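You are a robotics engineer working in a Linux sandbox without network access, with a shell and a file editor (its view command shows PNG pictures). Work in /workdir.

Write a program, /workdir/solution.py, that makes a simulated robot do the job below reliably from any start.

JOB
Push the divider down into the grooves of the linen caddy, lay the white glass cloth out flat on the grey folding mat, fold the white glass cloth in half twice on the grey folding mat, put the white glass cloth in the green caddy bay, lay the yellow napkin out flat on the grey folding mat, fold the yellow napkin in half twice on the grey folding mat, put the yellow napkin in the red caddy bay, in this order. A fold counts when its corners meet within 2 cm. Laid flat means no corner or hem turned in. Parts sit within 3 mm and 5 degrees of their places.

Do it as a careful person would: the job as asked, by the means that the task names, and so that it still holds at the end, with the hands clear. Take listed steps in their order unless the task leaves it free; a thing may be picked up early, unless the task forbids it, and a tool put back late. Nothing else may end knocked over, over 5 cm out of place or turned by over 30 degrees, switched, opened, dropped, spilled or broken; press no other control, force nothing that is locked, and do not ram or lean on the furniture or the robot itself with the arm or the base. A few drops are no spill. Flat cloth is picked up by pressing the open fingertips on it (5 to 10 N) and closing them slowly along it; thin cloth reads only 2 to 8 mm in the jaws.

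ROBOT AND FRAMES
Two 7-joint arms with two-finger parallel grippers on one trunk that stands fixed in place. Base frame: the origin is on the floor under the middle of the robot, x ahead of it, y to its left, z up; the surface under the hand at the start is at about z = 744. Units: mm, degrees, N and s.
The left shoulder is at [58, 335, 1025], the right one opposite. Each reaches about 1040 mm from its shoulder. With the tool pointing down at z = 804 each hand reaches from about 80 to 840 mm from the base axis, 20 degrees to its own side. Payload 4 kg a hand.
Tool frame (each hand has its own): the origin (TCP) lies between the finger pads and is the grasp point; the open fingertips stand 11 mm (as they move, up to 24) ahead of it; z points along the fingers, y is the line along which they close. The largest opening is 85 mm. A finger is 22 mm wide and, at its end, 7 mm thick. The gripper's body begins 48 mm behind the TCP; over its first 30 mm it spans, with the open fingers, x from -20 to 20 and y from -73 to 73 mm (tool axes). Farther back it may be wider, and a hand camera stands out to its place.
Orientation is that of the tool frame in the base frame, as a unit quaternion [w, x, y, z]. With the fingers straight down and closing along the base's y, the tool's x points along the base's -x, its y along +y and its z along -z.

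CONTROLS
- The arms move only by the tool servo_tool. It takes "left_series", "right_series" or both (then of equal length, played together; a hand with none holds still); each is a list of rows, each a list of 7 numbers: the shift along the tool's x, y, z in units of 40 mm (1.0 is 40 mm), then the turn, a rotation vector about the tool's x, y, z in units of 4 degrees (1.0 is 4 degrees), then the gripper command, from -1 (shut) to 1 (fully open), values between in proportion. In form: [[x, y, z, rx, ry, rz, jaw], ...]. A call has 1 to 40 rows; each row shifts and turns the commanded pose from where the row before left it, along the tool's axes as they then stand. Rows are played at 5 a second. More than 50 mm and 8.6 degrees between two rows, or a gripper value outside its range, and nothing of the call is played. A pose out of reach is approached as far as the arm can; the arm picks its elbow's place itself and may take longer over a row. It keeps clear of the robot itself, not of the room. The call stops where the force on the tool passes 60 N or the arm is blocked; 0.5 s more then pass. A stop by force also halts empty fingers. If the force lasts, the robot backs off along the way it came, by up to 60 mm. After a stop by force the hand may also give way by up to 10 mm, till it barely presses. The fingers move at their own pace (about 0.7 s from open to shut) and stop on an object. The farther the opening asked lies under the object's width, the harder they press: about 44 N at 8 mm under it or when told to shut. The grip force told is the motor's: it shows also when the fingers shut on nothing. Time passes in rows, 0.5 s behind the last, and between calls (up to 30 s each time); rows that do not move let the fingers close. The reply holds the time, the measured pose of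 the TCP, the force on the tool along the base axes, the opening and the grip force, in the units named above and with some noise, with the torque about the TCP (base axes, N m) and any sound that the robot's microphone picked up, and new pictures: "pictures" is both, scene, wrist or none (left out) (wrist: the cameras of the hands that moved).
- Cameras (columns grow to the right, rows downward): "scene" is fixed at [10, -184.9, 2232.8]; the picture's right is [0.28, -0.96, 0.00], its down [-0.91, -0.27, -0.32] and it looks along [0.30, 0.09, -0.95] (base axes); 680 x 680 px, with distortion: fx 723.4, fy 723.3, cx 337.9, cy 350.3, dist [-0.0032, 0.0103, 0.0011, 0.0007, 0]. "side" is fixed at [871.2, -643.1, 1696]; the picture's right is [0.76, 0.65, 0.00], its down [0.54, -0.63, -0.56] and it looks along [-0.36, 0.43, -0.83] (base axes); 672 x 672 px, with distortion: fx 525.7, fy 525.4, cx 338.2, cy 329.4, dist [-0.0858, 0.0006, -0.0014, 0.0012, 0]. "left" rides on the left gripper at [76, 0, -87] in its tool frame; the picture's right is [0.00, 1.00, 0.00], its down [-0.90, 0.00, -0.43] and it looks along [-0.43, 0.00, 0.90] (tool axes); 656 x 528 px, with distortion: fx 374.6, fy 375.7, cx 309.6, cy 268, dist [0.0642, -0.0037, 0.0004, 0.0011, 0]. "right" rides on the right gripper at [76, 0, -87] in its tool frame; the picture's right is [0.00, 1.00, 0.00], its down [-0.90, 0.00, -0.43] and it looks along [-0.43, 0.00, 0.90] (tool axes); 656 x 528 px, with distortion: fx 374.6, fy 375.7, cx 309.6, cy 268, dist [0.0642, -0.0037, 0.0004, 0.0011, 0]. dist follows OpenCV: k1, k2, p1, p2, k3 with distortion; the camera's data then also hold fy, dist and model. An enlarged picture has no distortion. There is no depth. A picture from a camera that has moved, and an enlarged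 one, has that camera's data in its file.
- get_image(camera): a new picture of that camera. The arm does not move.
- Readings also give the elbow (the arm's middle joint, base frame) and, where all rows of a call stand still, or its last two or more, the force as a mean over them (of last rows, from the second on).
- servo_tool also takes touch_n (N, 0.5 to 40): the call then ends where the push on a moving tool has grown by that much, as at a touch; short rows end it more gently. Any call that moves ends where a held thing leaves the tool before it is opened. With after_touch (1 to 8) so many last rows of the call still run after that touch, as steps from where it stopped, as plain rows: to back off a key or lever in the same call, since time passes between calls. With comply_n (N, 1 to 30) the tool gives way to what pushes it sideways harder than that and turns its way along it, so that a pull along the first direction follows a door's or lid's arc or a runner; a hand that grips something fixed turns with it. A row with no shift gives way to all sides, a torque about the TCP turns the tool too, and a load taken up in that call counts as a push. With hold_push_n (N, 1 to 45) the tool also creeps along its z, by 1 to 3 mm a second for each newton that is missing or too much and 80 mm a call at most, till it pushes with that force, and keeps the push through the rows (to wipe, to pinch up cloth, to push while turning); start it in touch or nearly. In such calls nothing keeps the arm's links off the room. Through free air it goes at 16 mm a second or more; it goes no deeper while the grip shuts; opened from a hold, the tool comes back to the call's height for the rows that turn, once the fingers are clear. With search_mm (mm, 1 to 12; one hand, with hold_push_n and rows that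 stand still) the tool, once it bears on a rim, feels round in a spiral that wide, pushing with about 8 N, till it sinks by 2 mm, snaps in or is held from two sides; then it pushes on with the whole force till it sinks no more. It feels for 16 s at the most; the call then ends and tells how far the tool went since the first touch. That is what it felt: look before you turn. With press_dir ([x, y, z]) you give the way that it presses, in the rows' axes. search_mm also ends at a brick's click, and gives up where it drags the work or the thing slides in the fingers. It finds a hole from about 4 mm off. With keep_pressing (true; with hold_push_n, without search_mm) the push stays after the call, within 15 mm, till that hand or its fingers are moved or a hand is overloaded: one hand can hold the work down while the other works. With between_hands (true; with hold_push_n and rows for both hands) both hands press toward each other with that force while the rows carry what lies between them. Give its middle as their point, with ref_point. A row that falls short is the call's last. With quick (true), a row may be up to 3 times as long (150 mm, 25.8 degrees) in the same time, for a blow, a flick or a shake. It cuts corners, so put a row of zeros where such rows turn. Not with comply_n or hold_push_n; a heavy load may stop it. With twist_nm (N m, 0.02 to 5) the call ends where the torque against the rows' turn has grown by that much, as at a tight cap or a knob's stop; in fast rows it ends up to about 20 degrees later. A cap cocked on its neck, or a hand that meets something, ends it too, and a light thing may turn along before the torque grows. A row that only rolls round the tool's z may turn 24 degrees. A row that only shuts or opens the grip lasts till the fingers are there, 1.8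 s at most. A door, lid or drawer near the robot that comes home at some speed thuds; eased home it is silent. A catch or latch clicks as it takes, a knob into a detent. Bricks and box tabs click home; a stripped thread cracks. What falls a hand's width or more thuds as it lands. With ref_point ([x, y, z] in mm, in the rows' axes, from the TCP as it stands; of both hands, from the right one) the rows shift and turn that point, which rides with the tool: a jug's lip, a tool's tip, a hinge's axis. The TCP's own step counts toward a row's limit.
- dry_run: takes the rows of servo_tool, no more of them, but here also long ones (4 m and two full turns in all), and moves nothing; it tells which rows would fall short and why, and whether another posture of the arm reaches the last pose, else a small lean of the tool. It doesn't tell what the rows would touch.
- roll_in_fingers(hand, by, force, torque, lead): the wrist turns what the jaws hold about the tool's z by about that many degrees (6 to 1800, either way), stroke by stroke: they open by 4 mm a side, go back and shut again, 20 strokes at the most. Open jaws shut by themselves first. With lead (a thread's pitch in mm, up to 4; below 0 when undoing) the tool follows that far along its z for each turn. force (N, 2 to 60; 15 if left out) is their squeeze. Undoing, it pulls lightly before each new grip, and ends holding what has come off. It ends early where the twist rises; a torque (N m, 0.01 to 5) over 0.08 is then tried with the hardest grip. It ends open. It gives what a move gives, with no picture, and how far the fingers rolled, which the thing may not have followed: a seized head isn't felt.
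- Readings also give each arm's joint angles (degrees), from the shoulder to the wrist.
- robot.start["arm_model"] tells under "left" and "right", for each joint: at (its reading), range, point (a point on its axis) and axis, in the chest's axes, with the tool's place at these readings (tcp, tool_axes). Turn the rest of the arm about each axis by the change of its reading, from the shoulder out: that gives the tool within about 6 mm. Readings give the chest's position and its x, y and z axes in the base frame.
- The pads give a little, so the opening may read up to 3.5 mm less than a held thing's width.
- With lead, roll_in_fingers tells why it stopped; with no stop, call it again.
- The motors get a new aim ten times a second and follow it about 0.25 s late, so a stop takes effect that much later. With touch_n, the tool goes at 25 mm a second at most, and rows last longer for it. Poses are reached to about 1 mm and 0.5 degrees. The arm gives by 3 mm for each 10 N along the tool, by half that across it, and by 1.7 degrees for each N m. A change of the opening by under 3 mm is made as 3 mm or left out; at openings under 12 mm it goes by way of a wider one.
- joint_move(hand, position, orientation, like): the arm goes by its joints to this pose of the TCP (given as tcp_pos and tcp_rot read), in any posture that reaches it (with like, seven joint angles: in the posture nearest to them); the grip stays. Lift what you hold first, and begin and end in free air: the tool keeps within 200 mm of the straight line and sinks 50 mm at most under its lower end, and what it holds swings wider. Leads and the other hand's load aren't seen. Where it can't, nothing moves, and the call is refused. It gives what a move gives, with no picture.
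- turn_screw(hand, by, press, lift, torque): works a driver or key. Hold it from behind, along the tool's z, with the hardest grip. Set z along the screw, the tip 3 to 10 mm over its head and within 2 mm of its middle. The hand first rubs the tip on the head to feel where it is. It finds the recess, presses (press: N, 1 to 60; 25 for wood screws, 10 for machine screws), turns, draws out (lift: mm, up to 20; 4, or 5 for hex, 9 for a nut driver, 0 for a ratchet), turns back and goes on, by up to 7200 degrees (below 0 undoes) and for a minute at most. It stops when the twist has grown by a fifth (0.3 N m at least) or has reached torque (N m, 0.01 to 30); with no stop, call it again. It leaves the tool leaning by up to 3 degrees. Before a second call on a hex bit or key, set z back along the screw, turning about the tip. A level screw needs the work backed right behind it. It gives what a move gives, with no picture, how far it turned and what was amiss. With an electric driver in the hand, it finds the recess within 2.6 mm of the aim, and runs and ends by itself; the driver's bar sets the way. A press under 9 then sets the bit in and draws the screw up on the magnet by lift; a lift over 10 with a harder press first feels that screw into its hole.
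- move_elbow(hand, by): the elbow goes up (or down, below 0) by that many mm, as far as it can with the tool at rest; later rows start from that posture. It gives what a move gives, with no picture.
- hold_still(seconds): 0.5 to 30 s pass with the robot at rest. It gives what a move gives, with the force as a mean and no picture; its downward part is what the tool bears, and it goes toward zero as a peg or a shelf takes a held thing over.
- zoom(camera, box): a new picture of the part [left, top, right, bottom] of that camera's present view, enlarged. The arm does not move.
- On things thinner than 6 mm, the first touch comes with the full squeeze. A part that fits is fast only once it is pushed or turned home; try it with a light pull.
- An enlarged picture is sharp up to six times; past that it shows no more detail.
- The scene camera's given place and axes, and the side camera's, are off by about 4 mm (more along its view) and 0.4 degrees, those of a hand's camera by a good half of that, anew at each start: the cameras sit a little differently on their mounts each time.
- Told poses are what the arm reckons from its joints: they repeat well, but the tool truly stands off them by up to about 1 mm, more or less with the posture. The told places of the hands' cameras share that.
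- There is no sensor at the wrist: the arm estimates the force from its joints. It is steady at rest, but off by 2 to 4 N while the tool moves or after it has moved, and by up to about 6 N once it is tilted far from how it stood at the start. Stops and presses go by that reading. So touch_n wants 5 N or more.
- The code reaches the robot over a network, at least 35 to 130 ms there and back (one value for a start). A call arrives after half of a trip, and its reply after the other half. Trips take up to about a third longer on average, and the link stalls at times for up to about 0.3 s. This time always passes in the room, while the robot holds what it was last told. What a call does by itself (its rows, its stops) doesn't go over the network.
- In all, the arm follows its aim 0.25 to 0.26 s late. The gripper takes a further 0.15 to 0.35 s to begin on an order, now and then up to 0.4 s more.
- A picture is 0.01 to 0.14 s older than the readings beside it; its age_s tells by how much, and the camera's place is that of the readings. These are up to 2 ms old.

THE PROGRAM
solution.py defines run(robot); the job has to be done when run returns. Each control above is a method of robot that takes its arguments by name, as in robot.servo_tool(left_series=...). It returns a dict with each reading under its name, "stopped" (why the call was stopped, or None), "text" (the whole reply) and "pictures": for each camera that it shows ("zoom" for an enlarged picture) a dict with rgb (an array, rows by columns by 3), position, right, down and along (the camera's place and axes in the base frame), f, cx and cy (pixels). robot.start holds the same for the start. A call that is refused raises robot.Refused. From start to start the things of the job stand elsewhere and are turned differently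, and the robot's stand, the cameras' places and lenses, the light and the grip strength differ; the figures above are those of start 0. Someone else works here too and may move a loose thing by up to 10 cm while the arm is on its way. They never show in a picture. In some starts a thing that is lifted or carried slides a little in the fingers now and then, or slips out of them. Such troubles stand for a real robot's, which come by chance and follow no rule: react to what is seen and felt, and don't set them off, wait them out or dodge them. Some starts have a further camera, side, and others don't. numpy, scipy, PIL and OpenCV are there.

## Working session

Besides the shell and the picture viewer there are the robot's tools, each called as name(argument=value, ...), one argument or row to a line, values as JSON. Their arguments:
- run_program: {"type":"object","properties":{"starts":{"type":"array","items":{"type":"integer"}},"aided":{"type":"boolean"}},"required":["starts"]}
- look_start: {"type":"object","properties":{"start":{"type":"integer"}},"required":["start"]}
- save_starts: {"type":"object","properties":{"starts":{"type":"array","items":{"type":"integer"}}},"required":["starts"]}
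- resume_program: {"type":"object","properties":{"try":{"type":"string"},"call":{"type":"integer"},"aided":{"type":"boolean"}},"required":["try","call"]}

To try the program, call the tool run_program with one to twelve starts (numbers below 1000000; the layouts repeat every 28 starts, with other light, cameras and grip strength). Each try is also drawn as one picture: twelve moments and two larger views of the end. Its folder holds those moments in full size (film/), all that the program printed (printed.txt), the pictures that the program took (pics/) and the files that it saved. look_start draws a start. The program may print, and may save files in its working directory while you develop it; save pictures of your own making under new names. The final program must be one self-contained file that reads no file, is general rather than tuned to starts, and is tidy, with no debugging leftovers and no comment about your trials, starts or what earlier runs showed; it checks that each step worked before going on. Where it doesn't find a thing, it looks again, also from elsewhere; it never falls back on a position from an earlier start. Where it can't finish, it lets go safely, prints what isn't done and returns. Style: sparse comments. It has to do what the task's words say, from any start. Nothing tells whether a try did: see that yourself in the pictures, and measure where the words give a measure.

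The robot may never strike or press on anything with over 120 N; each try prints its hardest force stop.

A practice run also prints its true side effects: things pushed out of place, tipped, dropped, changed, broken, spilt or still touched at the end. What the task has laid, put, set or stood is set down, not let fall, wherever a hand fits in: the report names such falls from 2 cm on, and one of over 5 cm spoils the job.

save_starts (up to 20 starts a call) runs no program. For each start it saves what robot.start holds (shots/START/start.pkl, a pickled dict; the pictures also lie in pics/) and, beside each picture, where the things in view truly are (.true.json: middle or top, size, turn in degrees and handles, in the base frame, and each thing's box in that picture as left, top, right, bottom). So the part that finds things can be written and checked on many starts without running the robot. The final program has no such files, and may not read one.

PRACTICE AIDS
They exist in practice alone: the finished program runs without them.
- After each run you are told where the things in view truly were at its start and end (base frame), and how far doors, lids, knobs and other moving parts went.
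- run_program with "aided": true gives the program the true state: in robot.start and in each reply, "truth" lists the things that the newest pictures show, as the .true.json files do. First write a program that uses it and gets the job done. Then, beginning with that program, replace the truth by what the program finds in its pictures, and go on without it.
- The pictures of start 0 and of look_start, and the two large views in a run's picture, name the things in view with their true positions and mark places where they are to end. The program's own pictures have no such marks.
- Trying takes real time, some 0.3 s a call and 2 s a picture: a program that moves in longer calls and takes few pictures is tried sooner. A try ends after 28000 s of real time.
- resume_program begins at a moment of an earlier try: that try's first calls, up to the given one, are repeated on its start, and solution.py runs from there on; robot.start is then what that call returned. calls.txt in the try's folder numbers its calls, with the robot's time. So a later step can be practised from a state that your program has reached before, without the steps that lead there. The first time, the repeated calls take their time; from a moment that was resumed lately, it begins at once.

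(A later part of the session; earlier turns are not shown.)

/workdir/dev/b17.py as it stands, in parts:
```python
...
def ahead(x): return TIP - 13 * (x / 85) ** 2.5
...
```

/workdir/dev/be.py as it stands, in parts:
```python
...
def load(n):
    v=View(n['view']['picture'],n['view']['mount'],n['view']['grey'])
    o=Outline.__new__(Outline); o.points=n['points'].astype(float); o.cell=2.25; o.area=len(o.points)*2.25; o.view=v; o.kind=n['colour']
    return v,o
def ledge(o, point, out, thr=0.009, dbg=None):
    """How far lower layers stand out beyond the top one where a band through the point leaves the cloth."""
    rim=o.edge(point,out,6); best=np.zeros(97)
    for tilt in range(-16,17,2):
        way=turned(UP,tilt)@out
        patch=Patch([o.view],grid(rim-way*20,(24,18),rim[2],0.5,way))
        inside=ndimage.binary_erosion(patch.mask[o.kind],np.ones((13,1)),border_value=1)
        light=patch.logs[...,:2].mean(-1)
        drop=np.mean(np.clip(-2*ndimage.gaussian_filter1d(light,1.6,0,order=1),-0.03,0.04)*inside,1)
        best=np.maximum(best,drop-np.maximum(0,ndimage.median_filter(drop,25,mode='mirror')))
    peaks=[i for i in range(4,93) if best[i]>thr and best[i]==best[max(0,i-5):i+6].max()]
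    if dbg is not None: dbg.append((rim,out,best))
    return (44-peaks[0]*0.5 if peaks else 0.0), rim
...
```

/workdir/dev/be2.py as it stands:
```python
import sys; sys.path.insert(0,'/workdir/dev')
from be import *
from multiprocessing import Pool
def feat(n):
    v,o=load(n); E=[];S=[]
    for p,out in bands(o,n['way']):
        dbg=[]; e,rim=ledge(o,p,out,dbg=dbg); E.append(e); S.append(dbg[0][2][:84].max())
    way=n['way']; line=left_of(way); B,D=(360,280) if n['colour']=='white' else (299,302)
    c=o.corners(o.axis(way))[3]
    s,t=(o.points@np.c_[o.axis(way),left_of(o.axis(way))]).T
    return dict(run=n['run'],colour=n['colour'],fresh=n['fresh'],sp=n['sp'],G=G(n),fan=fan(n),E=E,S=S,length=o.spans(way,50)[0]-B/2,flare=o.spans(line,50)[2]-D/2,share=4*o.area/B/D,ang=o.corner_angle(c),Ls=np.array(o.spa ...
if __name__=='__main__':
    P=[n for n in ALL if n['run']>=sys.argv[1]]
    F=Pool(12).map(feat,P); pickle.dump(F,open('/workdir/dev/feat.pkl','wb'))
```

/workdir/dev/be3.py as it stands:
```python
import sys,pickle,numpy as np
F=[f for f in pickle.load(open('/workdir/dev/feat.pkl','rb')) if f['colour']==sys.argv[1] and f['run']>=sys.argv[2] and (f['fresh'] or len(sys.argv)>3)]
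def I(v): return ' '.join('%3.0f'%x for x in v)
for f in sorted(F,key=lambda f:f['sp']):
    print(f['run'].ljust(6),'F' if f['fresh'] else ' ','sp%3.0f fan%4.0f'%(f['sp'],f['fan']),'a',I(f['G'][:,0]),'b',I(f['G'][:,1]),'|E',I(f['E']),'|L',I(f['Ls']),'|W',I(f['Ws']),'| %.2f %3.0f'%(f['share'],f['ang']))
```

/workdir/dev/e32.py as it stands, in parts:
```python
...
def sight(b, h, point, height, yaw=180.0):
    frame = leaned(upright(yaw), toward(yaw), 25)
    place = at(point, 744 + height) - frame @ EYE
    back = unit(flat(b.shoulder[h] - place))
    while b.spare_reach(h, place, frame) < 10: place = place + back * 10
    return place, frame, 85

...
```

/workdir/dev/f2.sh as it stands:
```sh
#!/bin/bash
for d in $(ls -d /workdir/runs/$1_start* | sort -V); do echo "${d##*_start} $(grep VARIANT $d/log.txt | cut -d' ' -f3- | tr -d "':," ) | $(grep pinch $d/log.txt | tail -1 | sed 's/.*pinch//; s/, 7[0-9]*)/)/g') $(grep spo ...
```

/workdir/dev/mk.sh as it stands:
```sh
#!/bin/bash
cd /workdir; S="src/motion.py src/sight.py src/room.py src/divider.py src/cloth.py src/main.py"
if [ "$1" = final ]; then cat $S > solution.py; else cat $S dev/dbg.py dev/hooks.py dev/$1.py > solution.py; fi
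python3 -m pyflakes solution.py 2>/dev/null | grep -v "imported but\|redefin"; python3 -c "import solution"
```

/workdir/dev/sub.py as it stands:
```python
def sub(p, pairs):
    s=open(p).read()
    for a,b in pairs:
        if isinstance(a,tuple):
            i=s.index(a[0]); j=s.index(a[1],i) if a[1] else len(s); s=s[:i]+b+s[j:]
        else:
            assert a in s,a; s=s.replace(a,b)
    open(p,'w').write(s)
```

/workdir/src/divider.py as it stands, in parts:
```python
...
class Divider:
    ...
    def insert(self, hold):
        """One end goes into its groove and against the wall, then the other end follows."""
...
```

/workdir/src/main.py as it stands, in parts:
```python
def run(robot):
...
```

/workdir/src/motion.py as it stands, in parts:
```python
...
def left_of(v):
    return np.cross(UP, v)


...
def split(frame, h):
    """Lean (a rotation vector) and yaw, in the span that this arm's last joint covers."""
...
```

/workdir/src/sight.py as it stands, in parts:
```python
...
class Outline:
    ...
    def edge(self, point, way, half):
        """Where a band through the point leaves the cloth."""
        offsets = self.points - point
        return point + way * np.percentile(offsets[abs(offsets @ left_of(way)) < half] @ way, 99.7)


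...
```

```bash
cd /workdir; python3 - <<'E'
import sys; sys.path.insert(0,'dev')
from sub import sub
sub('src/sight.py',[("""        offsets = self.points - point
        return point + way * np.percentile(offsets[abs(offsets @ left_of(way)) < half] @ way, 99.7)""",
"""        ahead, aside = ((self.points - point) @ np.c_[way, left_of(way)]).T
        return point + way * np.percentile(ahead[abs(aside) < abs(aside).min() + half], 99.7)""")])
E
dev/mk.sh final; python3 dev/be2.py 050; python3 dev/be3.py yellow 050
```

```text
059:5  F sp  7 fan  -2 a   2  -2  -1   1 b  -3   2   0   1 |E   3   4  40   7 |L  -0  -1  -3 |W   1   1   1 | 0.95  97
060:12 F sp  7 fan  -1 a   3  -1  -3   2 b   0   3  -2  -2 |E   3   3   0   6 |L  -4  -6  -5 |W  -0  -3  -0 | 0.93  97
052:12 F sp  9 fan   2 a   4  -4  -2   2 b   5   0  -2  -2 |E   3   0   0   0 |L   0   1  -3 |W  -0   1   1 | 0.95  95
057:1  F sp 10 fan  -2 a   5  -3  -5   3 b  -3   3  -0   0 |E   6   2   0   6 |L   2  -1  -6 |W   4   3   1 | 0.95 104
052:3  F sp 12 fan   4 a   5  -6  -1   1 b   1  -1  -3   3 |E   7   0   0   5 |L   1  -2  -8 |W   1   1   4 | 0.95  99
059:0  F sp 12 fan -10 a   5  -3  -2   0 b  -4   6   4  -6 |E   2   6   0   8 |L   0  -2  -2 |W   5   3   5 | 0.96  96
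059:2  F sp 13 fan   6 a   7  -2  -5   0 b   2  -2  -4   4 |E  11   0   0   6 |L   2  -4  -5 |W   2   2   6 | 0.97  96
059:9  F sp 13 fan  -8 a   4  -7   2   1 b  -4   3   6  -4 |E   0   0   0  10 |L  -1  -3 -16 |W   3   4   6 | 0.93 129
059:8  F sp 14 fan  -3 a   7  -7  -2   2 b   2  -2   5  -5 |E   0   0   0   6 |L   2  -4 -17 |W  -4   2   2 | 0.92  95
052:16 F sp 15 fan   2 a   7  -5  -0  -2 b   2  -3   1   0 |E   2   0   0   3 |L   4   1  -9 |W   2   4  -1 | 0.93 123
059:22 F sp 15 fan  11 a   3  -2  -3   2 b   8  -5  -5   3 |E   8   0   0   2 |L  -1  -4  -4 |W   0   2   8 | 0.97  95
060:18 F sp 16 fan  -9 a   8  -4  -5   0 b  -3   6   3  -6 |E   0   3   0   8 |L   2   1  -3 |W  -1   1   4 | 0.95  91
060:20 F sp 17 fan   1 a   5 -10   3   2 b   2  -5   5  -1 |E   3   3   0   6 |L   3   3  -1 |W   1  -5  -2 | 0.95 132
059:24 F sp 17 fan  13 a   4  -3  -1  -0 b   8  -6  -8   5 |E  14   0   0   3 |L  -1  -1  -4 |W   2   7   9 | 0.98 115
059:15 F sp 17 fan   5 a   4  -3  -5   4 b   8  -1  -5  -3 |E   4   0   0   4 |L  -2  -3  -2 |W   2   1   6 | 0.97  90
060:6  F sp 18 fan -17 a   3  -0  -1  -2 b  -8   9   7  -9 |E   2  20   3  14 |L  -6  -1   2 |W  -2   1  12 | 0.96  99
059:24 F sp 19 fan  10 a   4  -1  -4   1 b  10  -4  -6  -0 |E   4   0   0   3 |L  -1  -2  -2 |W   2   0   9 | 0.98  92
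059:13 F sp 19 fan  -8 a  -6   2   2   2 b   5   4   5 -13 |E   0  18   0  27 |L  -3  -1   2 |W   0  -1  -1 | 0.98  93
059:24 F sp 21 fan  16 a   7  -7  -2   2 b   6  -5 -11  10 |E  16   0   0   6 |L   1  -2  -6 |W   1   7  11 | 0.98 120
057:20 F sp 21 fan  14 a   6  -5  -2   2 b  10  -5  -9   4 |E   9   0   0   4 |L   1  -4  -5 |W  -1   5  10 | 0.97 137
059:13 F sp 22 fan -19 a   3  -1   0  -2 b -11  11   8  -8 |E   0  22   3  17 |L  -3  -4  -1 |W   0   3  11 | 0.97  90
057:17 F sp 23 fan  17 a   2  -3  -2   2 b   7  -6 -12  11 |E  19   0   0   8 |L  -4  -5  -3 |W   3   7  13 | 0.99 111
059:15 F sp 23 fan  16 a   7  -6  -5   3 b   3  -7  -9  13 |E  21   0   0  40 |L  -2  -3  -2 |W   5  12  18 | 1.01 128
060:17 F sp 23 fan  22 a   4  -1  -5   2 b  10 -11 -11  12 |E  21   0   0   6 |L  -2  -7 -16 |W   3  11  17 | 0.98 119
060:19 F sp 24 fan -23 a   3  -1  -1  -1 b -12  11  11 -10 |E   0  27   0  20 |L  -3  -1   3 |W   5   5  13 | 0.98 102
052:18 F sp 25 fan -22 a   0   1   1  -3 b -13  12  11  -9 |E   0  26   4  31 |L  -7  -5   0 |W  -1   6  11 | 0.96  99
060:1  F sp 28 fan  -3 a  10 -18   4   4 b  -1  -2   5  -2 |E   4   0   0  10 |L   7   1  -7 |W   0  -4  -1 | 0.94 128
059:7  F sp 28 fan  22 a   1  -2  -1   2 b  12 -16  -7  10 |E  18   0   0   2 |L  -6  -5  -5 |W   3  10  14 | 0.98 119
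060:14 F sp 32 fan  -6 a  -4  17   2 -15 b  -3   2   4  -3 |E   0  28  21   6 |L   4   3   6 |W  -5  -3   2 | 0.97  98
052:6  F sp 32 fan  11 a  10 -17   3   5 b   6 -11   0   6 |E  24   0   0   5 |L  10   7   2 |W  -6  -2   1 | 0.99 135
057:16 F sp 33 fan  17 a   2  -6   1   3 b   2 -17   1  15 |E   9   0   0  17 |L  -1  -2   2 |W  14  12  14 | 1.04 121
058:15 F sp 34 fan  -7 a  18 -17 -12  10 b  -3  -3   9  -4 |E   0   0   0  21 |L  13   5 -16 |W   1   2   5 | 0.96 115
060:16 F sp 35 fan  -8 a  15  -3   4 -16 b -11  -4  12   4 |E   3   0   0  21 |L   4   5  -5 |W   0  -0   1 | 0.95 117
060:4  F sp 36 fan  28 a  11 -17  -2   8 b  12 -10 -18  16 |E  20   0   0   7 |L   7   8   1 |W  -2  18  -4 | 1.03 122
059:7  F sp 37 fan  10 a   3   1  -2  -2 b -11 -16   5  21 |E  38   0   0  29 |L  -1  -2 -14 |W  10  10  18 | 1.00  98
057:14 F sp 37 fan  -1 a  20 -17 -15  11 b  -1  -4   5  -0 |E   4   0   0   4 |L  14   8  -2 |W   4   4  -3 | 1.01 105
060:3  F sp 38 fan  17 a   8 -13   2   2 b   9 -22   5   8 |E   0   0   0   2 |L   2   2  -6 |W   1  -3  -7 | 0.92 127
057:12 F sp 38 fan   2 a   8  -9 -17  19 b  -0 -18  16   2 |E   8   0   6  17 |L  11   7   2 |W  11  13   7 | 1.06 134
060:21 F sp 42 fan  33 a   8 -11  -6   9 b  15 -12 -21  18 |E  32   0   0   6 |L   3   8  -4 |W   3  19  -5 | 1.04 121
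058:7  F sp 42 fan -14 a  23 -15 -12   4 b -12   2  12  -2 |E   2   0   0  19 |L  10  12 -11 |W  -1   3  10 | 0.97 131
057:19 F sp 43 fan   1 a  11 -17 -14  20 b  -5 -16  14   6 |E   4   0   0  20 |L  14   7   5 |W  13  14   4 | 1.10 121
052:14 F sp 43 fan  38 a  -1   4   9 -12 b  21 -22 -15  17 |E  28   0   6   2 |L  -4  -1   3 |W   2  14  31 | 1.01 131
054:4  F sp 44 fan  -6 a  25 -19  -9   3 b -13  -8  14   7 |E   3   0   0  20 |L  13  12 -11 |W  -0  -6  -3 | 0.94 119
059:0  F sp 45 fan  -6 a   7 -24   7  11 b   6  17 -11 -12 |E   0   0   0  14 |L   6  -2  -7 |W  -2   8  10 | 0.99  99
057:4  F sp 45 fan   3 a  13 -18 -15  20 b  -5 -19  16   7 |E   4   0   0  22 |L  12   8   5 |W  16  15   3 | 1.10 122
057:18 F sp 47 fan -10 a  18 -23 -15  19 b -14  -8  19   4 |E   0   0   0  32 |L  12  14   5 |W  16  16  14 | 1.11 114
057:3  F sp 47 fan   7 a   4  -1 -16  14 b  -4 -26  19  11 |E   7   0   0  36 |L  12   0  -4 |W  11  17  13 | 1.06 122
057:21 F sp 56 fan  -4 a  20 -21 -16  17 b -18 -22  26  14 |E   3   0   0  35 |L  10  13   3 |W  14   7   3 | 1.07 120
054:4  F sp 72 fan -31 a  30 -23 -10   2 b -30  18  13  -1 |E   0   0   0  24 |L -16   6 -14 |W  -6  15  16 | 0.96 131
058:2  F sp 76 fan -14 a   1 -30  14  15 b  11  36 -22 -25 |E   4   7   0   0 |L  -0   3  -5 |W  -5  -2  13 | 0.96 125
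```

```bash
cd /workdir; sed -i 's/if best\[i\]>thr and/if best[i]>max(thr,0.6*best[:86].max()) and/' dev/be.py; python3 dev/be2.py 050; python3 dev/be3.py white 055 | cut -c1-135; python3 dev/be3.py yellow 050 | cut -c1-22,59-78 | paste - - -
```

```text
057:4  F sp 10 fan   1 a   1  -5   0   3 b   5   0  -1  -4 |E   3   2   2   0 |L   0  -2  -7 |W   5   3   4 | 0.98 108
056:291 F sp 10 fan  -1 a  -1  -0   0   1 b   4   1  -0  -5 |E   3   7   2   3 |L  -2  -0  -2 |W   4   4   3 | 0.98 139
060:14 F sp 10 fan   0 a   4  -5  -1   3 b   4   2  -3  -3 |E   3   2   2   2 |L   4   3  -1 |W   6   4   5 | 1.01  98
060:4  F sp 11 fan   3 a   3  -5  -1   4 b   5  -2  -1  -2 |E   5   2   3   0 |L   0  -0  -5 |W   8   5   5 | 1.01 101
058:8  F sp 12 fan  -4 a   4  -5  -1   2 b  -5   2   2   1 |E   2   2   3  10 |L   2   5  -2 |W   7   6   9 | 1.01 101
059:15 F sp 12 fan  -3 a   6  -5  -2   1 b   3   3  -1  -5 |E   2   2   2   2 |L   3   0  -9 |W   9   5   3 | 0.99 102
057:21 F sp 13 fan   1 a   4  -8   0   4 b   2  -1  -1  -0 |E   8   3   3   3 |L   3  -0  -5 |W   6   8   5 | 1.02 103
059:13 F sp 13 fan   1 a   5  -7  -1   2 b   5   1  -2  -4 |E   4   2   2  30 |L   4   2  -4 |W   8   6   5 | 1.01 106
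058:15 F sp 13 fan   1 a   1  -4  -0   4 b   7  -0  -0  -6 |E   6   3   3   0 |L   1  -3  -7 |W   4   4   7 | 0.99 100
060:17 F sp 14 fan   3 a   6  -5  -2   1 b   7   0  -3  -4 |E   6   2   3   0 |L   3   3  -2 |W   7   2  10 | 1.02  97
057:16 F sp 14 fan   2 a   5  -8  -1   4 b  -0  -0  -2   2 |E   6   2   2   6 |L   3  -0  -6 |W   7   6   6 | 1.01 101
060:12 F sp 14 fan   1 a   1  -6   1   3 b   7  -0  -1  -6 |E   4   2   2   0 |L   0  -3 -10 |W   3   3   7 | 0.98 110
058:24 F sp 14 fan  -4 a   2  -4   1   2 b   5   2   1  -9 |E   2   4   2  27 |L   1  -2 -10 |W   4   3   4 | 0.98 102
059:24 F sp 15 fan  -6 a   1  -5   1   3 b   3   3   2  -9 |E   2   8   2   6 |L   1  -2  -6 |W   6   5   3 | 0.98 108
060:18 F sp 15 fan  -0 a   3  -9   0   6 b  -2   1  -1   2 |E   4   2   2   8 |L  -0  -2 -10 |W   7   7   6 | 1.00  99
057:14 F sp 15 fan  -3 a   1  -4   1   2 b   6   2   1  -9 |E   3   4   2   2 |L   2  -2  -2 |W   4   4   5 | 0.99 118
055:179 F sp 15 fan   0 a   5  -6  -1   2 b   7   1  -1  -7 |E   4   4   2   3 |L   6  -0  -4 |W   6   3   9 | 1.01 122
058:11 F sp 15 fan  -4 a   3  -7   2   3 b   5   3   2  -9 |E   2   3   2   3 |L   1  -1  -3 |W   2   2   3 | 0.98 111
056:95 F sp 15 fan  -4 a   1  -1   3  -3 b   3  -4   8  -7 |E   3   7   3   6 |L   2   1 -10 |W   4   9   5 | 0.98 119
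058:5  F sp 16 fan  -4 a  -2  -1   1   2 b   6   3   1  -9 |E   2   8   3   2 |L  -0  -4  -8 |W   5   4   4 | 0.98 108
059:11 F sp 16 fan   8 a   4  -6  -1   3 b  -2  -4  -5  10 |E  14   2   3  15 |L   1  -1   1 |W   7  13  17 | 1.06 108
056:207 F sp 16 fan  -0 a   6  -8   0   2 b   7   1  -1  -7 |E   2   2   2   3 |L   7   1 -10 |W   5   5   8 | 1.00  97
060:6  F sp 16 fan  -3 a   5  -7   1   1 b   6   2   1  -9 |E   2   6   3   0 |L   5  -3  -4 |W   3   2   5 | 0.99 113
056:207 F sp 16 fan  -0 a   7  -7  -3   3 b   7  -1   1  -7 |E   3   2   3   2 |L   2   0  -8 |W   3   3   5 | 0.99 104
056:319 F sp 16 fan   5 a   4  -8   1   2 b  10  -0  -4  -6 |E   4   2   2   2 |L   5  -1  -4 |W  -0  -1  12 | 1.01 121
060:19 F sp 16 fan  11 a   1  -5  -0   4 b  10  -5  -7   2 |E  12   3   2   2 |L   2   3   5 |W   7   5  16 | 1.06  96
058:13 F sp 17 fan  -5 a   1  -3   1   2 b   6   3   2 -11 |E   3   8   2   2 |L   0  -2  -8 |W   7   6   4 | 0.98 106
057:20 F sp 17 fan -11 a  -1  -1   4  -2 b  -1   7   4  -9 |E   2  10   2  10 |L   3   3   3 |W   7   7  11 | 1.04  99
058:10 F sp 17 fan  -4 a   4 -10   1   5 b  -0   3   1  -4 |E   4   3   2   4 |L   2   0  -6 |W   4   2   3 | 0.99 110
060:1  F sp 17 fan  -9 a   6  -6  -1   1 b   1   5   4 -10 |E   2   8   2   2 |L   3  -3 -10 |W   6   5   5 | 0.98 104
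059:7  F sp 17 fan   1 a  -3  -9   6   7 b  -0  -3   2   1 |E  40   2   2   8 |L   7   4  -5 |W   5   7   7 | 1.00 123
057:17 F sp 17 fan -12 a   1  -5   2   1 b  -4   8   4  -7 |E   2   8   2  12 |L   2   6   2 |W   7   8  11 | 1.03  98
059:2  F sp 17 fan   1 a   5  -5  -2   3 b   9   1  -2  -8 |E   6   3   2   0 |L   1  -4 -10 |W   4   4   8 | 0.99  97
056:291 F sp 17 fan   0 a   8  -8  -1   1 b   6   2  -2  -6 |E   3   3   3   3 |L   9   1  -4 |W   6   3   7 | 1.01 115
055:207 F sp 17 fan   3 a   8  -7  -1   0 b   7  -1  -2  -4 |E   2   2   2   3 |L   8   2   2 |W   3   1   9 | 1.02 123
059:15 F sp 17 fan   9 a   0  -4  -1   5 b  11  -2  -6  -2 |E  10   2   2   0 |L   2   2   3 |W   5   4  16 | 1.04  98
060:16 F sp 17 fan  -5 a   4  -7   1   2 b   5   4   1 -10 |E   2   7   2   2 |L   4  -1  -6 |W   6   5   5 | 0.99 104
056:123 F sp 17 fan   6 a   6  -7  -2   2 b   9  -2  -4  -3 |E   4   2   2  30 |L   7  -0  -3 |W   3   3  11 | 1.02  95
060:20 F sp 18 fan  10 a   5  -9  -0   4 b   4  -5  -6   6 |E  13   3   2   3 |L   3   4   0 |W  10  13  13 | 1.07 108
059:22 F sp 18 fan   9 a   1  -4  -0   4 b  11  -2  -7  -3 |E   9   2   3   2 |L   3   2   4 |W   7   2  16 | 1.05  99
060:3  F sp 18 fan  -8 a   5  -5   0   0 b   5   5   3 -13 |E   2  10   2   3 |L   4  -2  -2 |W   5   4   5 | 0.99 127
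055:11 F sp 18 fan  -0 a   6  -6  -1   1 b   9   1  -1  -9 |E   3   4   3   3 |L   6  -1  -9 |W   8   4   9 | 1.00 116
059:5  F sp 18 fan   3 a  -0  -5   0   5 b  10  -1  -1  -7 |E   8   2   2   2 |L   4  -3 -11 |W   5   5  11 | 1.00  98
058:2  F sp 19 fan  -1 a  -1  -4   2   3 b   9   1   0 -10 |E   5   4   3   0 |L   3  -1  -9 |W   5   5   8 | 1.00 101
057:19 F sp 19 fan   9 a   3  -6   2   1 b   5 -11   2   4 |E   6   2   2   2 |L   3   3 -10 |W  11  10   7 | 1.01 142
060:21 F sp 19 fan  -3 a   7 -11  -0   4 b  -2   2   0  -1 |E   3   3   3   6 |L   6   3  -1 |W   7   6   7 | 1.03 109
056:95 F sp 20 fan   4 a  10 -10  -1   1 b   4   2  -6  -0 |E   4   3   3   2 |L  10   4   0 |W   7   4   5 | 1.02 115
058:9  F sp 20 fan  -0 a   5 -12   1   6 b   3   5  -5  -3 |E   3   2   3   5 |L   3   2   1 |W   6  -0   2 | 1.01 108
055:235 F sp 20 fan   1 a   8  -5   0  -3 b   9  -0  -1  -8 |E   4   3   3   0 |L   5  -1  -4 |W   1   1   9 | 0.91 108
056:235 F sp 20 fan  10 a   6  -6  -1   1 b  12  -3  -7  -2 |E   8   2   3   0 |L   6   3   0 |W   8   6  16 | 0.98  95
059:11 F sp 21 fan -11 a   8  -6  -2  -0 b   3   6   5 -14 |E   2   4   3   3 |L   2   2 -12 |W   7   6   4 | 0.98  95
055:263 F sp 21 fan   3 a   8 -13   1   4 b   9   5  -8  -6 |E   6   2   2   3 |L   8   2   1 |W   3  -0   8 | 1.02 126
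055:151 F sp 21 fan  10 a   6  -8  -0   2 b  13  -2  -7  -3 |E  10   2   2   2 |L   7   1   1 |W   4   5  17 | 1.04 125
059:10 F sp 22 fan  11 a  -1 -10   4   7 b  10 -10  -2   2 |E  10   3   2   2 |L   3   1   1 |W   8   6  11 | 1.03 113
055:95 F sp 22 fan   3 a   6 -12   3   3 b  12   4  -7  -9 |E   3   2   3   0 |L   8   3  -4 |W   5  -1  10 | 1.01 108
055:291 F sp 23 fan   6 a   7 -12   4   2 b  12   5 -11  -6 |E   8   2   3   3 |L   8   3  -4 |W   2   1  12 | 1.02 110
055:67 F sp 24 fan  12 a   7 -10   1   1 b  12  -1 -11  -0 |E  10   2   2   0 |L   8   2  -1 |W   1   2  15 | 1.03 131
056:123 F sp 24 fan  11 a   2  -3  -1   3 b  15  -1  -9  -4 |E  12   2   2   0 |L   2   0   2 |W   7   3  17 | 1.04  99
059:9  F sp 24 fan -11 a   6 -13   4   3 b  -6   8   3  -6 |E   3   4   3  12 |L   4   0  -2 |W   1   2  12 | 1.01 111
055:319 F sp 24 fan  13 a   7 -11   1   3 b  13  -3 -10   1 |E  12   2   2  29 |L   7   1   5 |W   4   6  17 | 1.06 115
055:39 F sp 25 fan   3 a   4 -14   4   6 b  11   6 -10  -8 |E   6   2   2   0 |L   6   0   2 |W   2  -0   8 | 1.01 129
056:179 F sp 25 fan  13 a   4  -5  -1   2 b  14  -3 -10  -2 |E  12   2   2   3 |L   4   1  -1 |W   6   6  20 | 1.06  97
056:11 F sp 25 fan  -7 a   9 -14   4   1 b  -2  -6  13  -4 |E   2   2   2  12 |L  10   5 -10 |W   8  10  15 | 1.03 121
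056:151 F sp 25 fan  14 a   4  -5  -1   2 b  15  -4 -10  -1 |E  14   2   2  28 |L   3  -0   3 |W   6   6  21 | 1.06  99
059:9  F sp 25 fan -12 a   1  -5   4   1 b -11   0  12  -1 |E   3   2   3  22 |L   4   4  -3 |W   4   2   2 | 0.98 128
058:7  F sp 28 fan  10 a   7 -13   2   4 b  -3 -10   0  12 |E  20   2   3  18 |L   5   7   2 |W   3   6  15 | 1.03 117
055:151 F sp 37 fan  -3 a   7 -22   4  12 b   1   3  -0  -4 |E  21   2   3   2 |L   3   1   3 |W  -1  -5 -14 | 0.95 122
057:3  F sp 41 fan  -4 a   8  -1 -15   9 b -12 -16  21   8 |E   2   2   2  33 |L   0   0  -0 |W  17  17  16 | 1.09  97
057:1  F sp 41 fan  26 a  -5  -5   2   8 b  20 -21  -4   5 |E  20   2   2   0 |L   7   2  -7 |W  11  18  25 | 1.06 128
057:6  F sp 42 fan -16 a   4  -5  -5   7 b -14 -11  27  -3 |E   2   3   2  40 |L -12   6  -6 |W  19  23  31 | 1.12 104
060:3  F sp 45 fan  -7 a   7 -22   5  10 b   5  20 -13 -12 |E   4   2   2  16 |L   8   2   3 |W   5  13  16 | 1.06 101
057:18 F sp 48 fan -25 a   9 -22   7   7 b -24  12  13  -1 |E   3   2   0  39 |L   3   2 -11 |W  14  18  20 | 1.09 121
059:8  F sp 54 fan  -7 a  19 -33   7   8 b -10   3   4   4 |E   2   3   3  14 |L  20  16   1 |W   9   7   8 | 1.06 117
059:8  F sp 56 fan  -9 a  18 -36   8  10 b -15  -1  10   5 |E   6   3   3  28 |L  -0  10  -9 |W   9   4  -5 | 0.99  96
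059:0  F sp 57 fan   5 a  15 -32   4  12 b -17 -14   8  22 |E  28   0   0  39 |L  -1   6   4 |W   6   8   9 | 1.01 151
056:263 F sp 58 fan   9 a  13 -35  10  12 b  -5 -19  10  14 |E   3   2   3  22 |L  10   6  -2 |W  12  10   6 | 1.05 125
057:12 F sp 59 fan  21 a -17   7   5   5 b   2 -39  18  19 |E  26   8   2  24 |L  -2   5   4 |W  23  22  19 | 1.15 101
059:11 F sp 78 fan  -2 a  18 -56  20  18 b   2  -8  10  -5 |E   2   3   3   9 |L   0   5  -6 |W   6   2   7 | 1.00 112
059:5  F sp  7 fan  -2 |E   3   4  40   7 	060:12 F sp  7 fan  -1 |E   3   3   0   6 	052:12 F sp  9 fan   2 |E   3   0   0   0 
057:1  F sp 10 fan  -2 |E   6   2   0   6 	052:3  F sp 12 fan   4 |E   7   0   0   5 	059:0  F sp 12 fan -10 |E   2   6   0   8 
059:2  F sp 13 fan   6 |E  11   0   0   6 	059:9  F sp 13 fan  -8 |E   0   0   0  10 	059:8  F sp 14 fan  -3 |E   0   0   0   6 
052:16 F sp 15 fan   2 |E   2   0   0   3 	059:22 F sp 15 fan  11 |E   8   0   0   2 	060:18 F sp 16 fan  -9 |E   0   3   0   8 
060:20 F sp 17 fan   1 |E   3   3   0   6 	059:24 F sp 17 fan  13 |E  14   0   0   3 	059:15 F sp 17 fan   5 |E   4   0   0   4 
060:6  F sp 18 fan -17 |E   2  20   3  14 	059:24 F sp 19 fan  10 |E   4   0   0   3 	059:13 F sp 19 fan  -8 |E   0  18   0   2 
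059:24 F sp 21 fan  16 |E  16   0   0   6 	057:20 F sp 21 fan  14 |E   9   0   0   4 	059:13 F sp 22 fan -19 |E   0  18   3  17 
057:17 F sp 23 fan  17 |E  19   0   0   8 	059:15 F sp 23 fan  16 |E  21   0   0  13 	060:17 F sp 23 fan  22 |E  21   0   0   6 
060:19 F sp 24 fan -23 |E   0  23   0  20 	052:18 F sp 25 fan -22 |E   0  22   4  19 	060:1  F sp 28 fan  -3 |E   4   0   0  10 
059:7  F sp 28 fan  22 |E  18   0   0   2 	060:14 F sp 32 fan  -6 |E   0  28  21   6 	052:6  F sp 32 fan  11 |E   6   0   0   5 
057:16 F sp 33 fan  17 |E   9   0   0  17 	058:15 F sp 34 fan  -7 |E   0   0   0  21 	060:16 F sp 35 fan  -8 |E   3   0   0  21 
060:4  F sp 36 fan  28 |E  20   0   0   7 	059:7  F sp 37 fan  10 |E  38   0   0  29 	057:14 F sp 37 fan  -1 |E   4   0   0   4 
060:3  F sp 38 fan  17 |E   0   0   0   2 	057:12 F sp 38 fan   2 |E   8   0   6  17 	060:21 F sp 42 fan  33 |E  32   0   0   6 
058:7  F sp 42 fan -14 |E   2   0   0  19 	057:19 F sp 43 fan   1 |E   4   0   0  20 	052:14 F sp 43 fan  38 |E  28   0   6   2 
054:4  F sp 44 fan  -6 |E   3   0   0  20 	059:0  F sp 45 fan  -6 |E   0   0   0  14 	057:4  F sp 45 fan   3 |E   4   0   0  22 
057:18 F sp 47 fan -10 |E   0   0   0  32 	057:3  F sp 47 fan   7 |E   7   0   0  25 	057:21 F sp 56 fan  -4 |E   3   0   0  35 
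054:4  F sp 72 fan -31 |E   0   0   0  24 	058:2  F sp 76 fan -14 |E   4   7   0   0 	
```

```bash
cd /workdir; for s in 12 17 18 20; do grep -E "see (gap|a )|gripped|released" runs/060_start$s/log.txt | sed 's/^\[[0-9]*\] //' | tr -d ',' | cut -c1-125; echo; done | head -60; grep -A3 "VARIANT deck" runs/060_start{17,3}/log.txt | cut -c1-150; python3 - <<'E'
import pickle,glob
n=pickle.load(open(sorted(glob.glob('/workdir/runs/060_start12/note*.pkl'))[-1],'rb')); print(n['t'])
E
```

```text
white see gapL [0 4] gapR [6 11] len 354 361 [[-32 -187 1] [-130 160 1]] 762.0 0.53 t 193 
white see gapL [12 -4] gapR [4 4] len 351 360 [[-32 -187 1] [-130 159 1]] 762.0 0.52 t 210 
white see a [1 -6 1 3] b [7 0 -1 -6] SPREAD 14 at [-98 93 3] 765.0 0.27 t 263
white gripped a [-1 -5 2 4] b [8 -1 -1 -6] SPREAD 15 at [-98 93 3] 768.0 0.25 t 295
white released a [1 -6 0 4] b [10 -2 -2 -5] SPREAD 15 at [-101 -285 6] 771.0 0.26 t 305
white see a [1 -6 0 4] b [10 -2 -2 -5] SPREAD 15 at [-101 -285 6] 771.0 0.26 t 307
yellow see gapL [5 1] gapR [5 1] len 299 299 [[-56 -157 1] [-129 133 1]] 757.0 0.53 t 411 
yellow see gapL [7 -6] gapR [1 3] len 289 299 [[-56 -157 1] [-129 133 1]] 758.0 0.52 t 428 
yellow see a [3 -1 -3 2] b [0 3 -2 -2] SPREAD 7 at [-96 73 2] 765.0 0.26 t 480
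yellow gripped a [1 -2 -2 2] b [2 2 -3 -2] SPREAD 7 at [-97 73 2] 764.0 0.25 t 503
yellow released a [0 -2 -2 4] b [8 0 -6 -2] SPREAD 14 at [84 -299 6] 770.0 0.27 t 513
yellow see a [0 -2 -2 4] b [8 0 -6 -2] SPREAD 14 at [84 -299 6] 770.0 0.27 t 514

white see gapL [3 15] gapR [-20 -7] len 354 332 [[-64 -168 1] [-146 154 1]] 763.0 0.51 t 231 
white see gapL [6 12] gapR [-13 -12] len 357 333 [[-64 -169 1] [-146 154 1]] 759.0 0.51 t 248 
white see gapL [5 15] gapR [3 16] len 348 349 [[-68 -167 1] [-136 175 1]] 760.0 0.52 t 432 
white see gapL [8 10] gapR [2 9] len 353 352 [[-66 -170 1] [-136 175 1]] 761.0 0.52 t 450 
white see gapL [12 5] gapR [-1 3] len 354 352 [[-66 -170 1] [-136 175 1]] 761.0 0.52 t 461 
white see a [6 -5 -2 1] b [7 0 -3 -4] SPREAD 14 at [-118 113 2] 765.0 0.27 t 514
white gripped a [3 -5 -1 2] b [8 -1 -3 -5] SPREAD 13 at [-118 112 2] 768.0 0.25 t 529
white released a [2 -3 -2 3] b [9 0 -3 -5] SPREAD 14 at [-101 -294 6] 769.0 0.27 t 540
white see a [2 -3 -2 3] b [9 0 -3 -5] SPREAD 14 at [-101 -294 6] 769.0 0.27 t 542
yellow see gapL [10 -1] gapR [0 3] len 298 302 [[-87 -140 1] [-152 155 1]] 758.0 0.53 t 644 
yellow see gapL [11 -8] gapR [-5 4] len 291 302 [[-87 -140 1] [-152 155 1]] 759.0 0.53 t 663 
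yellow see a [4 -1 -5 2] b [10 -11 -11 12] SPREAD 23 at [-118 88 1] 772.0 0.28 t 715
yellow see a [19 -16 -17 13] b [-10 13 8 -11] SPREAD 43 at [-98 107 1] 772.0 0.28 t 726

white see gapL [-5 6] gapR [6 15] len 353 361 [[-47 -180 1] [-123 173 1]] 761.0 0.54 t 245 
white see gapL [2 -1] gapR [5 11] len 349 361 [[-46 -181 1] [-123 172 1]] 760.0 0.53 t 265 
white see a [3 -9 0 6] b [-2 1 -1 2] SPREAD 15 at [-85 44 4] 774.0 0.27 t 321
white gripped a [3 -8 0 5] b [0 0 -1 2] SPREAD 14 at [-86 44 3] 768.0 0.26 t 344
white released a [0 -5 1 4] b [6 -3 -4 1] SPREAD 12 at [-58 -469 6] 768.0 0.27 t 358
white see a [0 -5 1 4] b [6 -3 -4 1] SPREAD 12 at [-58 -469 6] 768.0 0.27 t 360
yellow see gapL [9 2] gapR [4 6] len 298 302 [[-66 -153 1] [-136 141 1]] 758.0 0.53 t 474 
yellow see gapL [9 -4] gapR [0 8] len 290 302 [[-66 -153 1] [-136 141 1]] 758.0 0.53 t 491 
yellow see a [8 -4 -5 0] b [-3 6 3 -6] SPREAD 16 at [-99 47 2] 760.0 0.26 t 545
yellow gripped a [7 -5 -4 2] b [-1 5 2 -6] SPREAD 14 at [-99 48 2] 764.0 0.25 t 578
yellow released a [1 -3 -3 5] b [8 0 -2 -6] SPREAD 15 at [-36 -678 5] 766.0 0.27 t 595
yellow see a [1 -3 -3 5] b [8 0 -2 -6] SPREAD 15 at [-36 -678 5] 766.0 0.27 t 597

white see gapL [5 5] gapR [5 12] len 354 360 [[-64 -167 1] [-148 183 1]] 761.0 0.53 t 184 
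white see gapL [15 -5] gapR [3 3] len 352 360 [[-64 -167 1] [-148 183 1]] 761.0 0.53 t 201 
white see a [5 -9 0 4] b [4 -5 -6 6] SPREAD 18 at [-125 117 3] 766.0 0.28 t 258
white see a [10 -14 -4 8] b [-4 5 1 -2] SPREAD 25 at [-117 124 2] 767.0 0.27 t 267
white gripped a [5 -13 -2 9] b [1 2 0 -2] SPREAD 22 at [-118 122 2] 767.0 0.26 t 282
white released a [2 -7 -1 5] b [5 -1 -2 -2] SPREAD 13 at [-117 -273 6] 771.0 0.26 t 293
white see a [2 -7 -1 5] b [5 -1 -2 -2] SPREAD 13 at [-117 -273 6] 771.0 0.26 t 294
yellow see gapL [8 3] gapR [5 2] len 299 298 [[-78 -140 1] [-149 149 1]] 757.0 0.53 t 391 
yellow see gapL [10 -4] gapR [-1 1] len 292 298 [[-78 -140 2] [-149 149 1]] 758.0 0.52 t 408 
yellow see a [5 -10 3 2] b [2 -5 5 -1] SPREAD 17 at [-116 86 2] 771.0 0.26 t 463
yellow gripped a [2 -7 4 2] b [3 -7 5 -1] SPREAD 16 at [-116 87 2] 769.0 0.26 t 487
yellow see a [2 -7 4 2] b [3 -7 5 -1] SPREAD 16 at [-116 87 2] 769.0 0.26 t 489
yellow gripped a [-2 -4 6 1] b [3 -6 4 -2] SPREAD 14 at [-114 83 2] 782.0 0.23 t 504
yellow released a [-6 -4 8 2] b [10 -3 1 -8] SPREAD 19 at [101 -297 6] 781.0 0.27 t 516
yellow see a [-6 -4 8 2] b [10 -3 1 -8] SPREAD 19 at [101 -297 6] 781.0 0.27 t 517

runs/060_start17/log.txt:[2117] VARIANT deck 22 35
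runs/060_start17/log.txt-[2117]   drag right [34, 6, 0]
runs/060_start17/log.txt-[2158] yellow see a [19, -16, -17, 13] b [-10, 13, 8, -11] SPREAD 43 at [-98, 107, 1] 772.0 0.28 t 726
runs/060_start17/log.txt-[2158] judge 12.0 12.4 0.975 REDO
--
runs/060_start3/log.txt:[2161] VARIANT deck 17 28
runs/060_start3/log.txt-[2161]   drag right [28, 6, 0]
runs/060_start3/log.txt-[2200] yellow see a [16, -19, -4, 8] b [-7, -7, 19, -4] SPREAD 35 at [-89, 111, 1] 774.0 0.27 t 801
runs/060_start3/log.txt-[2200] judge 10.4 11.1 1.001 REDO
{'name': 'yellow napkin', 'centre': [691.0, -415.0, 750.0], 'corners': [[611.0, -344.0, 752.0], [617.0, -485.0, 761.0], [764.0, -487.0, 759.0], [771.0, -346.0, 750.0]], 'top_z': 770.0, 'own_corners': [[611.0, -344.0, 752.0], [619.0, -346.0, 748.0], [625.0, -346.0, 749.0], [621.0, -340.0, 749.0]], 'lies_open': 0.27}
```

```bash
cd /workdir; for r in 058_start5 058_start13 058_start24 058_start8 058_start0 058_start10 059_start8; do echo $r; grep -A7 "yellow spots" runs/$r/log.txt | head -8 | sed 's/^\[[0-9]*\] //' | tr -d ',' | cut -c1-140 | grep -v "^  drag\|VARIANT"; done; python3 - <<'E'
import pickle,glob
out=[]
for r in '058_start5 058_start13 058_start24 058_start8 058_start0 058_start10 059_start8'.split():
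    N=[pickle.load(open(f,'rb')) for f in sorted(glob.glob(f'/workdir/runs/{r}/note*.pkl'))]
    k=0;idx=None
    for n in N:
        if n['tag']=='spots' and n['colour']=='yellow' and idx is None: idx=k
        if 'view' in n: k+=1
    out.append(r.replace('_start',':')+f':{idx-1},{idx}')
import subprocess; subprocess.run(['python3','dev/np.py','6','300','200']+out,cwd='/workdir')
E
```

```text
058_start5
yellow spots gapL [12 1] gapR [4 -5] len 298 292 [[-77 -135 1] [-145 149 1]] 759.0 0.52 t 410 [[131 -1] [-7 3]]
  shut [(1.9 13.1) (1.9 5.7)]
  pinch [(1.6 41.9) (1.6 41.3)]
  hang s [-6 -1 59 1] b [66 56 -109 -79] z [33 32 0 -4] [(1.6 41.9) (1.6 42.1)]
yellow draped [[-141 77 2] [-125 82 1] [61 166 1] [53 157 2]] 775.0 0.34 err  t 444
yellow see [[-143 73 1] [-124 79 1] [62 166 1] [54 158 2]] 774.0 0.37 err ([[2 -1] [-17 -7] [-15 -13] [-7 -5]] np.False_) t 463
yellow see [[-143 73 1] [-124 79 1] [62 166 1] [54 158 2]] 774.0 0.37 err ([[1 -2] [-18 -8] [4 -21] [12 -13]] np.True_) t 464
judge -4.3 92.0 1.295
058_start13
yellow spots gapL [11 2] gapR [3 1] len 300 299 [[-48 -157 1] [-120 133 1]] 759.0 0.52 t 338 [[133 -1] [-5 2]]
  shut [(2.1 14.3) (1.5 42.9)]
  pinch [(1.5 42.9) (1.5 42.3)]
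  hang s [-12 -2 47 8] b [59 52 -27 -56] z [29 32 0 0] [(1.5 42.4) (1.5 42.6)]
yellow draped [[-114 66 4] [-102 63 1] [-33 129 1] [5 165 1]] 772.0 0.36 err  t 372
yellow see [[-108 48 4] [-95 48 1] [-35 123 1] [2 167 1]] 773.0 0.38 err ([[1 -2] [-12 -2] [-72 -77] [82 -24]] np.False_) t 390
yellow see [[-108 48 4] [-95 48 1] [-35 123 1] [2 167 1]] 773.0 0.38 err ([[3 -2] [-10 -2] [-70 -77] [91 -26]] np.True_) t 391
judge -0.4 -14.2 1.378
058_start24
yellow spots gapL [11 -4] gapR [2 -4] len 294 295 [[-69 -144 1] [-141 142 1]] 759.0 0.52 t 356 [[135 1] [-3 3]]
  shut [(2.1 15.2) (1.3 43.6)]
  pinch [(2.1 15.2) (1.3 43.6)]
  hang s [-11 -6 55 14] b [68 53 -127 -64] z [33 31 0 0] [(2.1 15.8) (0.8 43.9)]
yellow draped [[-134 71 1] [-117 75 1] [63 172 1] [62 173 19]] 775.0 0.36 err  t 386
yellow see [[-135 71 1] [-117 75 1] [63 172 1] [63 174 19]] 775.0 0.37 err ([[3 -3] [-15 -7] [-2 -4] [-2 -6]] np.False_) t 402
yellow see [[-135 71 1] [-117 75 1] [63 172 1] [63 174 19]] 775.0 0.37 err ([[4 -4] [-14 -8] [3 1] [3 -1]] np.True_) t 404
judge -4.0 85.5 1.326
058_start8
yellow spots gapL [16 -3] gapR [5 0] len 296 299 [[-60 -148 1] [-136 141 1]] 759.0 0.52 t 415 [[130 -6] [-8 2]]
  shut [(8.4 9.0) (1.6 21.0)]
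  pinch [(2.4 20.3) (1.6 20.9)]
  hang s [-2 -1 42 -17] b [54 50 -37 -72] z [36 32 0 -4] [(2.4 21.2) (1.6 21.1)]
yellow draped [[-128 69 1] [-116 73 1] [-44 134 1] [2 142 11]] 770.0 0.3 err  t 450
yellow see [[-125 63 1] [-116 68 1] [-45 135 1] [3 143 11]] 775.0 0.32 err ([[3 0] [-6 -5] [56 10] [8 2]] np.False_) t 467
yellow see [[-125 63 1] [-116 68 1] [-45 135 1] [3 143 11]] 775.0 0.32 err ([[3 0] [-6 -5] [58 9] [10 1]] np.True_) t 469
judge -4.3 28.8 1.14
058_start0
yellow spots gapL [15 -5] gapR [2 0] len 298 302 [[-60 -153 1] [-128 141 1]] 759.0 0.53 t 367 [[133 -3] [-4 3]]
  shut [(6.0 35.4) (2.1 5.0)]
  pinch [(6.0 35.3) (1.5 44.1)]
  hang s [-5 -2 58 8] b [57 63 -24 -78] z [34 31 0 0] [(2.4 18.7) (1.5 43.5)]
yellow draped [[-118 65 2] [-120 65 1] [-31 141 1] [18 140 11]] 783.0 0.31 err  t 400
yellow see [[-118 65 2] [-120 65 1] [-31 141 1] [18 141 11]] 776.0 0.33 err ([[2 -2] [4 -2] [59 -1] [10 -1]] np.False_) t 417
yellow see [[-118 65 2] [-120 65 1] [-31 141 1] [18 141 11]] 776.0 0.33 err ([[3 -3] [5 -3] [61 -2] [12 -2]] np.True_) t 419
judge -4.8 37.9 1.201
058_start10
yellow spots gapL [14 -5] gapR [0 -1] len 298 302 [[-60 -158 1] [-133 135 1]] 759.0 0.53 t 367 [[132 -5] [-5 2]]
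  !! 383.8 stopped in row 1 (right hand): the held thing left the tool; the commanded pose is now the measured one []
  shut [(5.6 18.8) (0.0 0.0)]
  pinch [(5.6 18.1) (0.0 22.1)]
  RETAKE ['right']
  shut [(5.2 18.3) (2.9 3.7)]
  pinch [(5.2 18.0) (1.6 27.4)]
  hang s [1 1 12 11] b [62 73 32 -53] z [45 48 7 0] [(2.3 10.1) (1.6 26.5)]
059_start8
yellow spots gapL [9 -8] gapR [0 1] len 292 301 [[-70 -150 1] [-142 142 1]] 760.0 0.53 t 637 [[133 4] [-5 -2]]
  shut [(4.1 2.5) (2.4 2.8)]
  pinch [(1.6 20.4) (1.6 21.2)]
  hang s [-15 -9 57 20] b [65 58 -122 -69] z [36 37 0 0] [(1.6 20.8) (1.6 21.2)]
yellow draped [[-129 75 1] [-119 78 1] [73 160 1] [60 163 19]] 775.0 0.35 err  t 670
yellow see [[-130 73 1] [-119 76 1] [72 160 1] [62 164 19]] 775.0 0.37 err ([[2 -2] [-9 -5] [-8 4] [2 0]] np.False_) t 687
yellow see [[-130 73 1] [-119 76 1] [72 160 1] [62 164 19]] 775.0 0.37 err ([[4 -2] [-7 -5] [-6 5] [4 1]] np.True_) t 688
judge -3.9 -5.7 1.309
```

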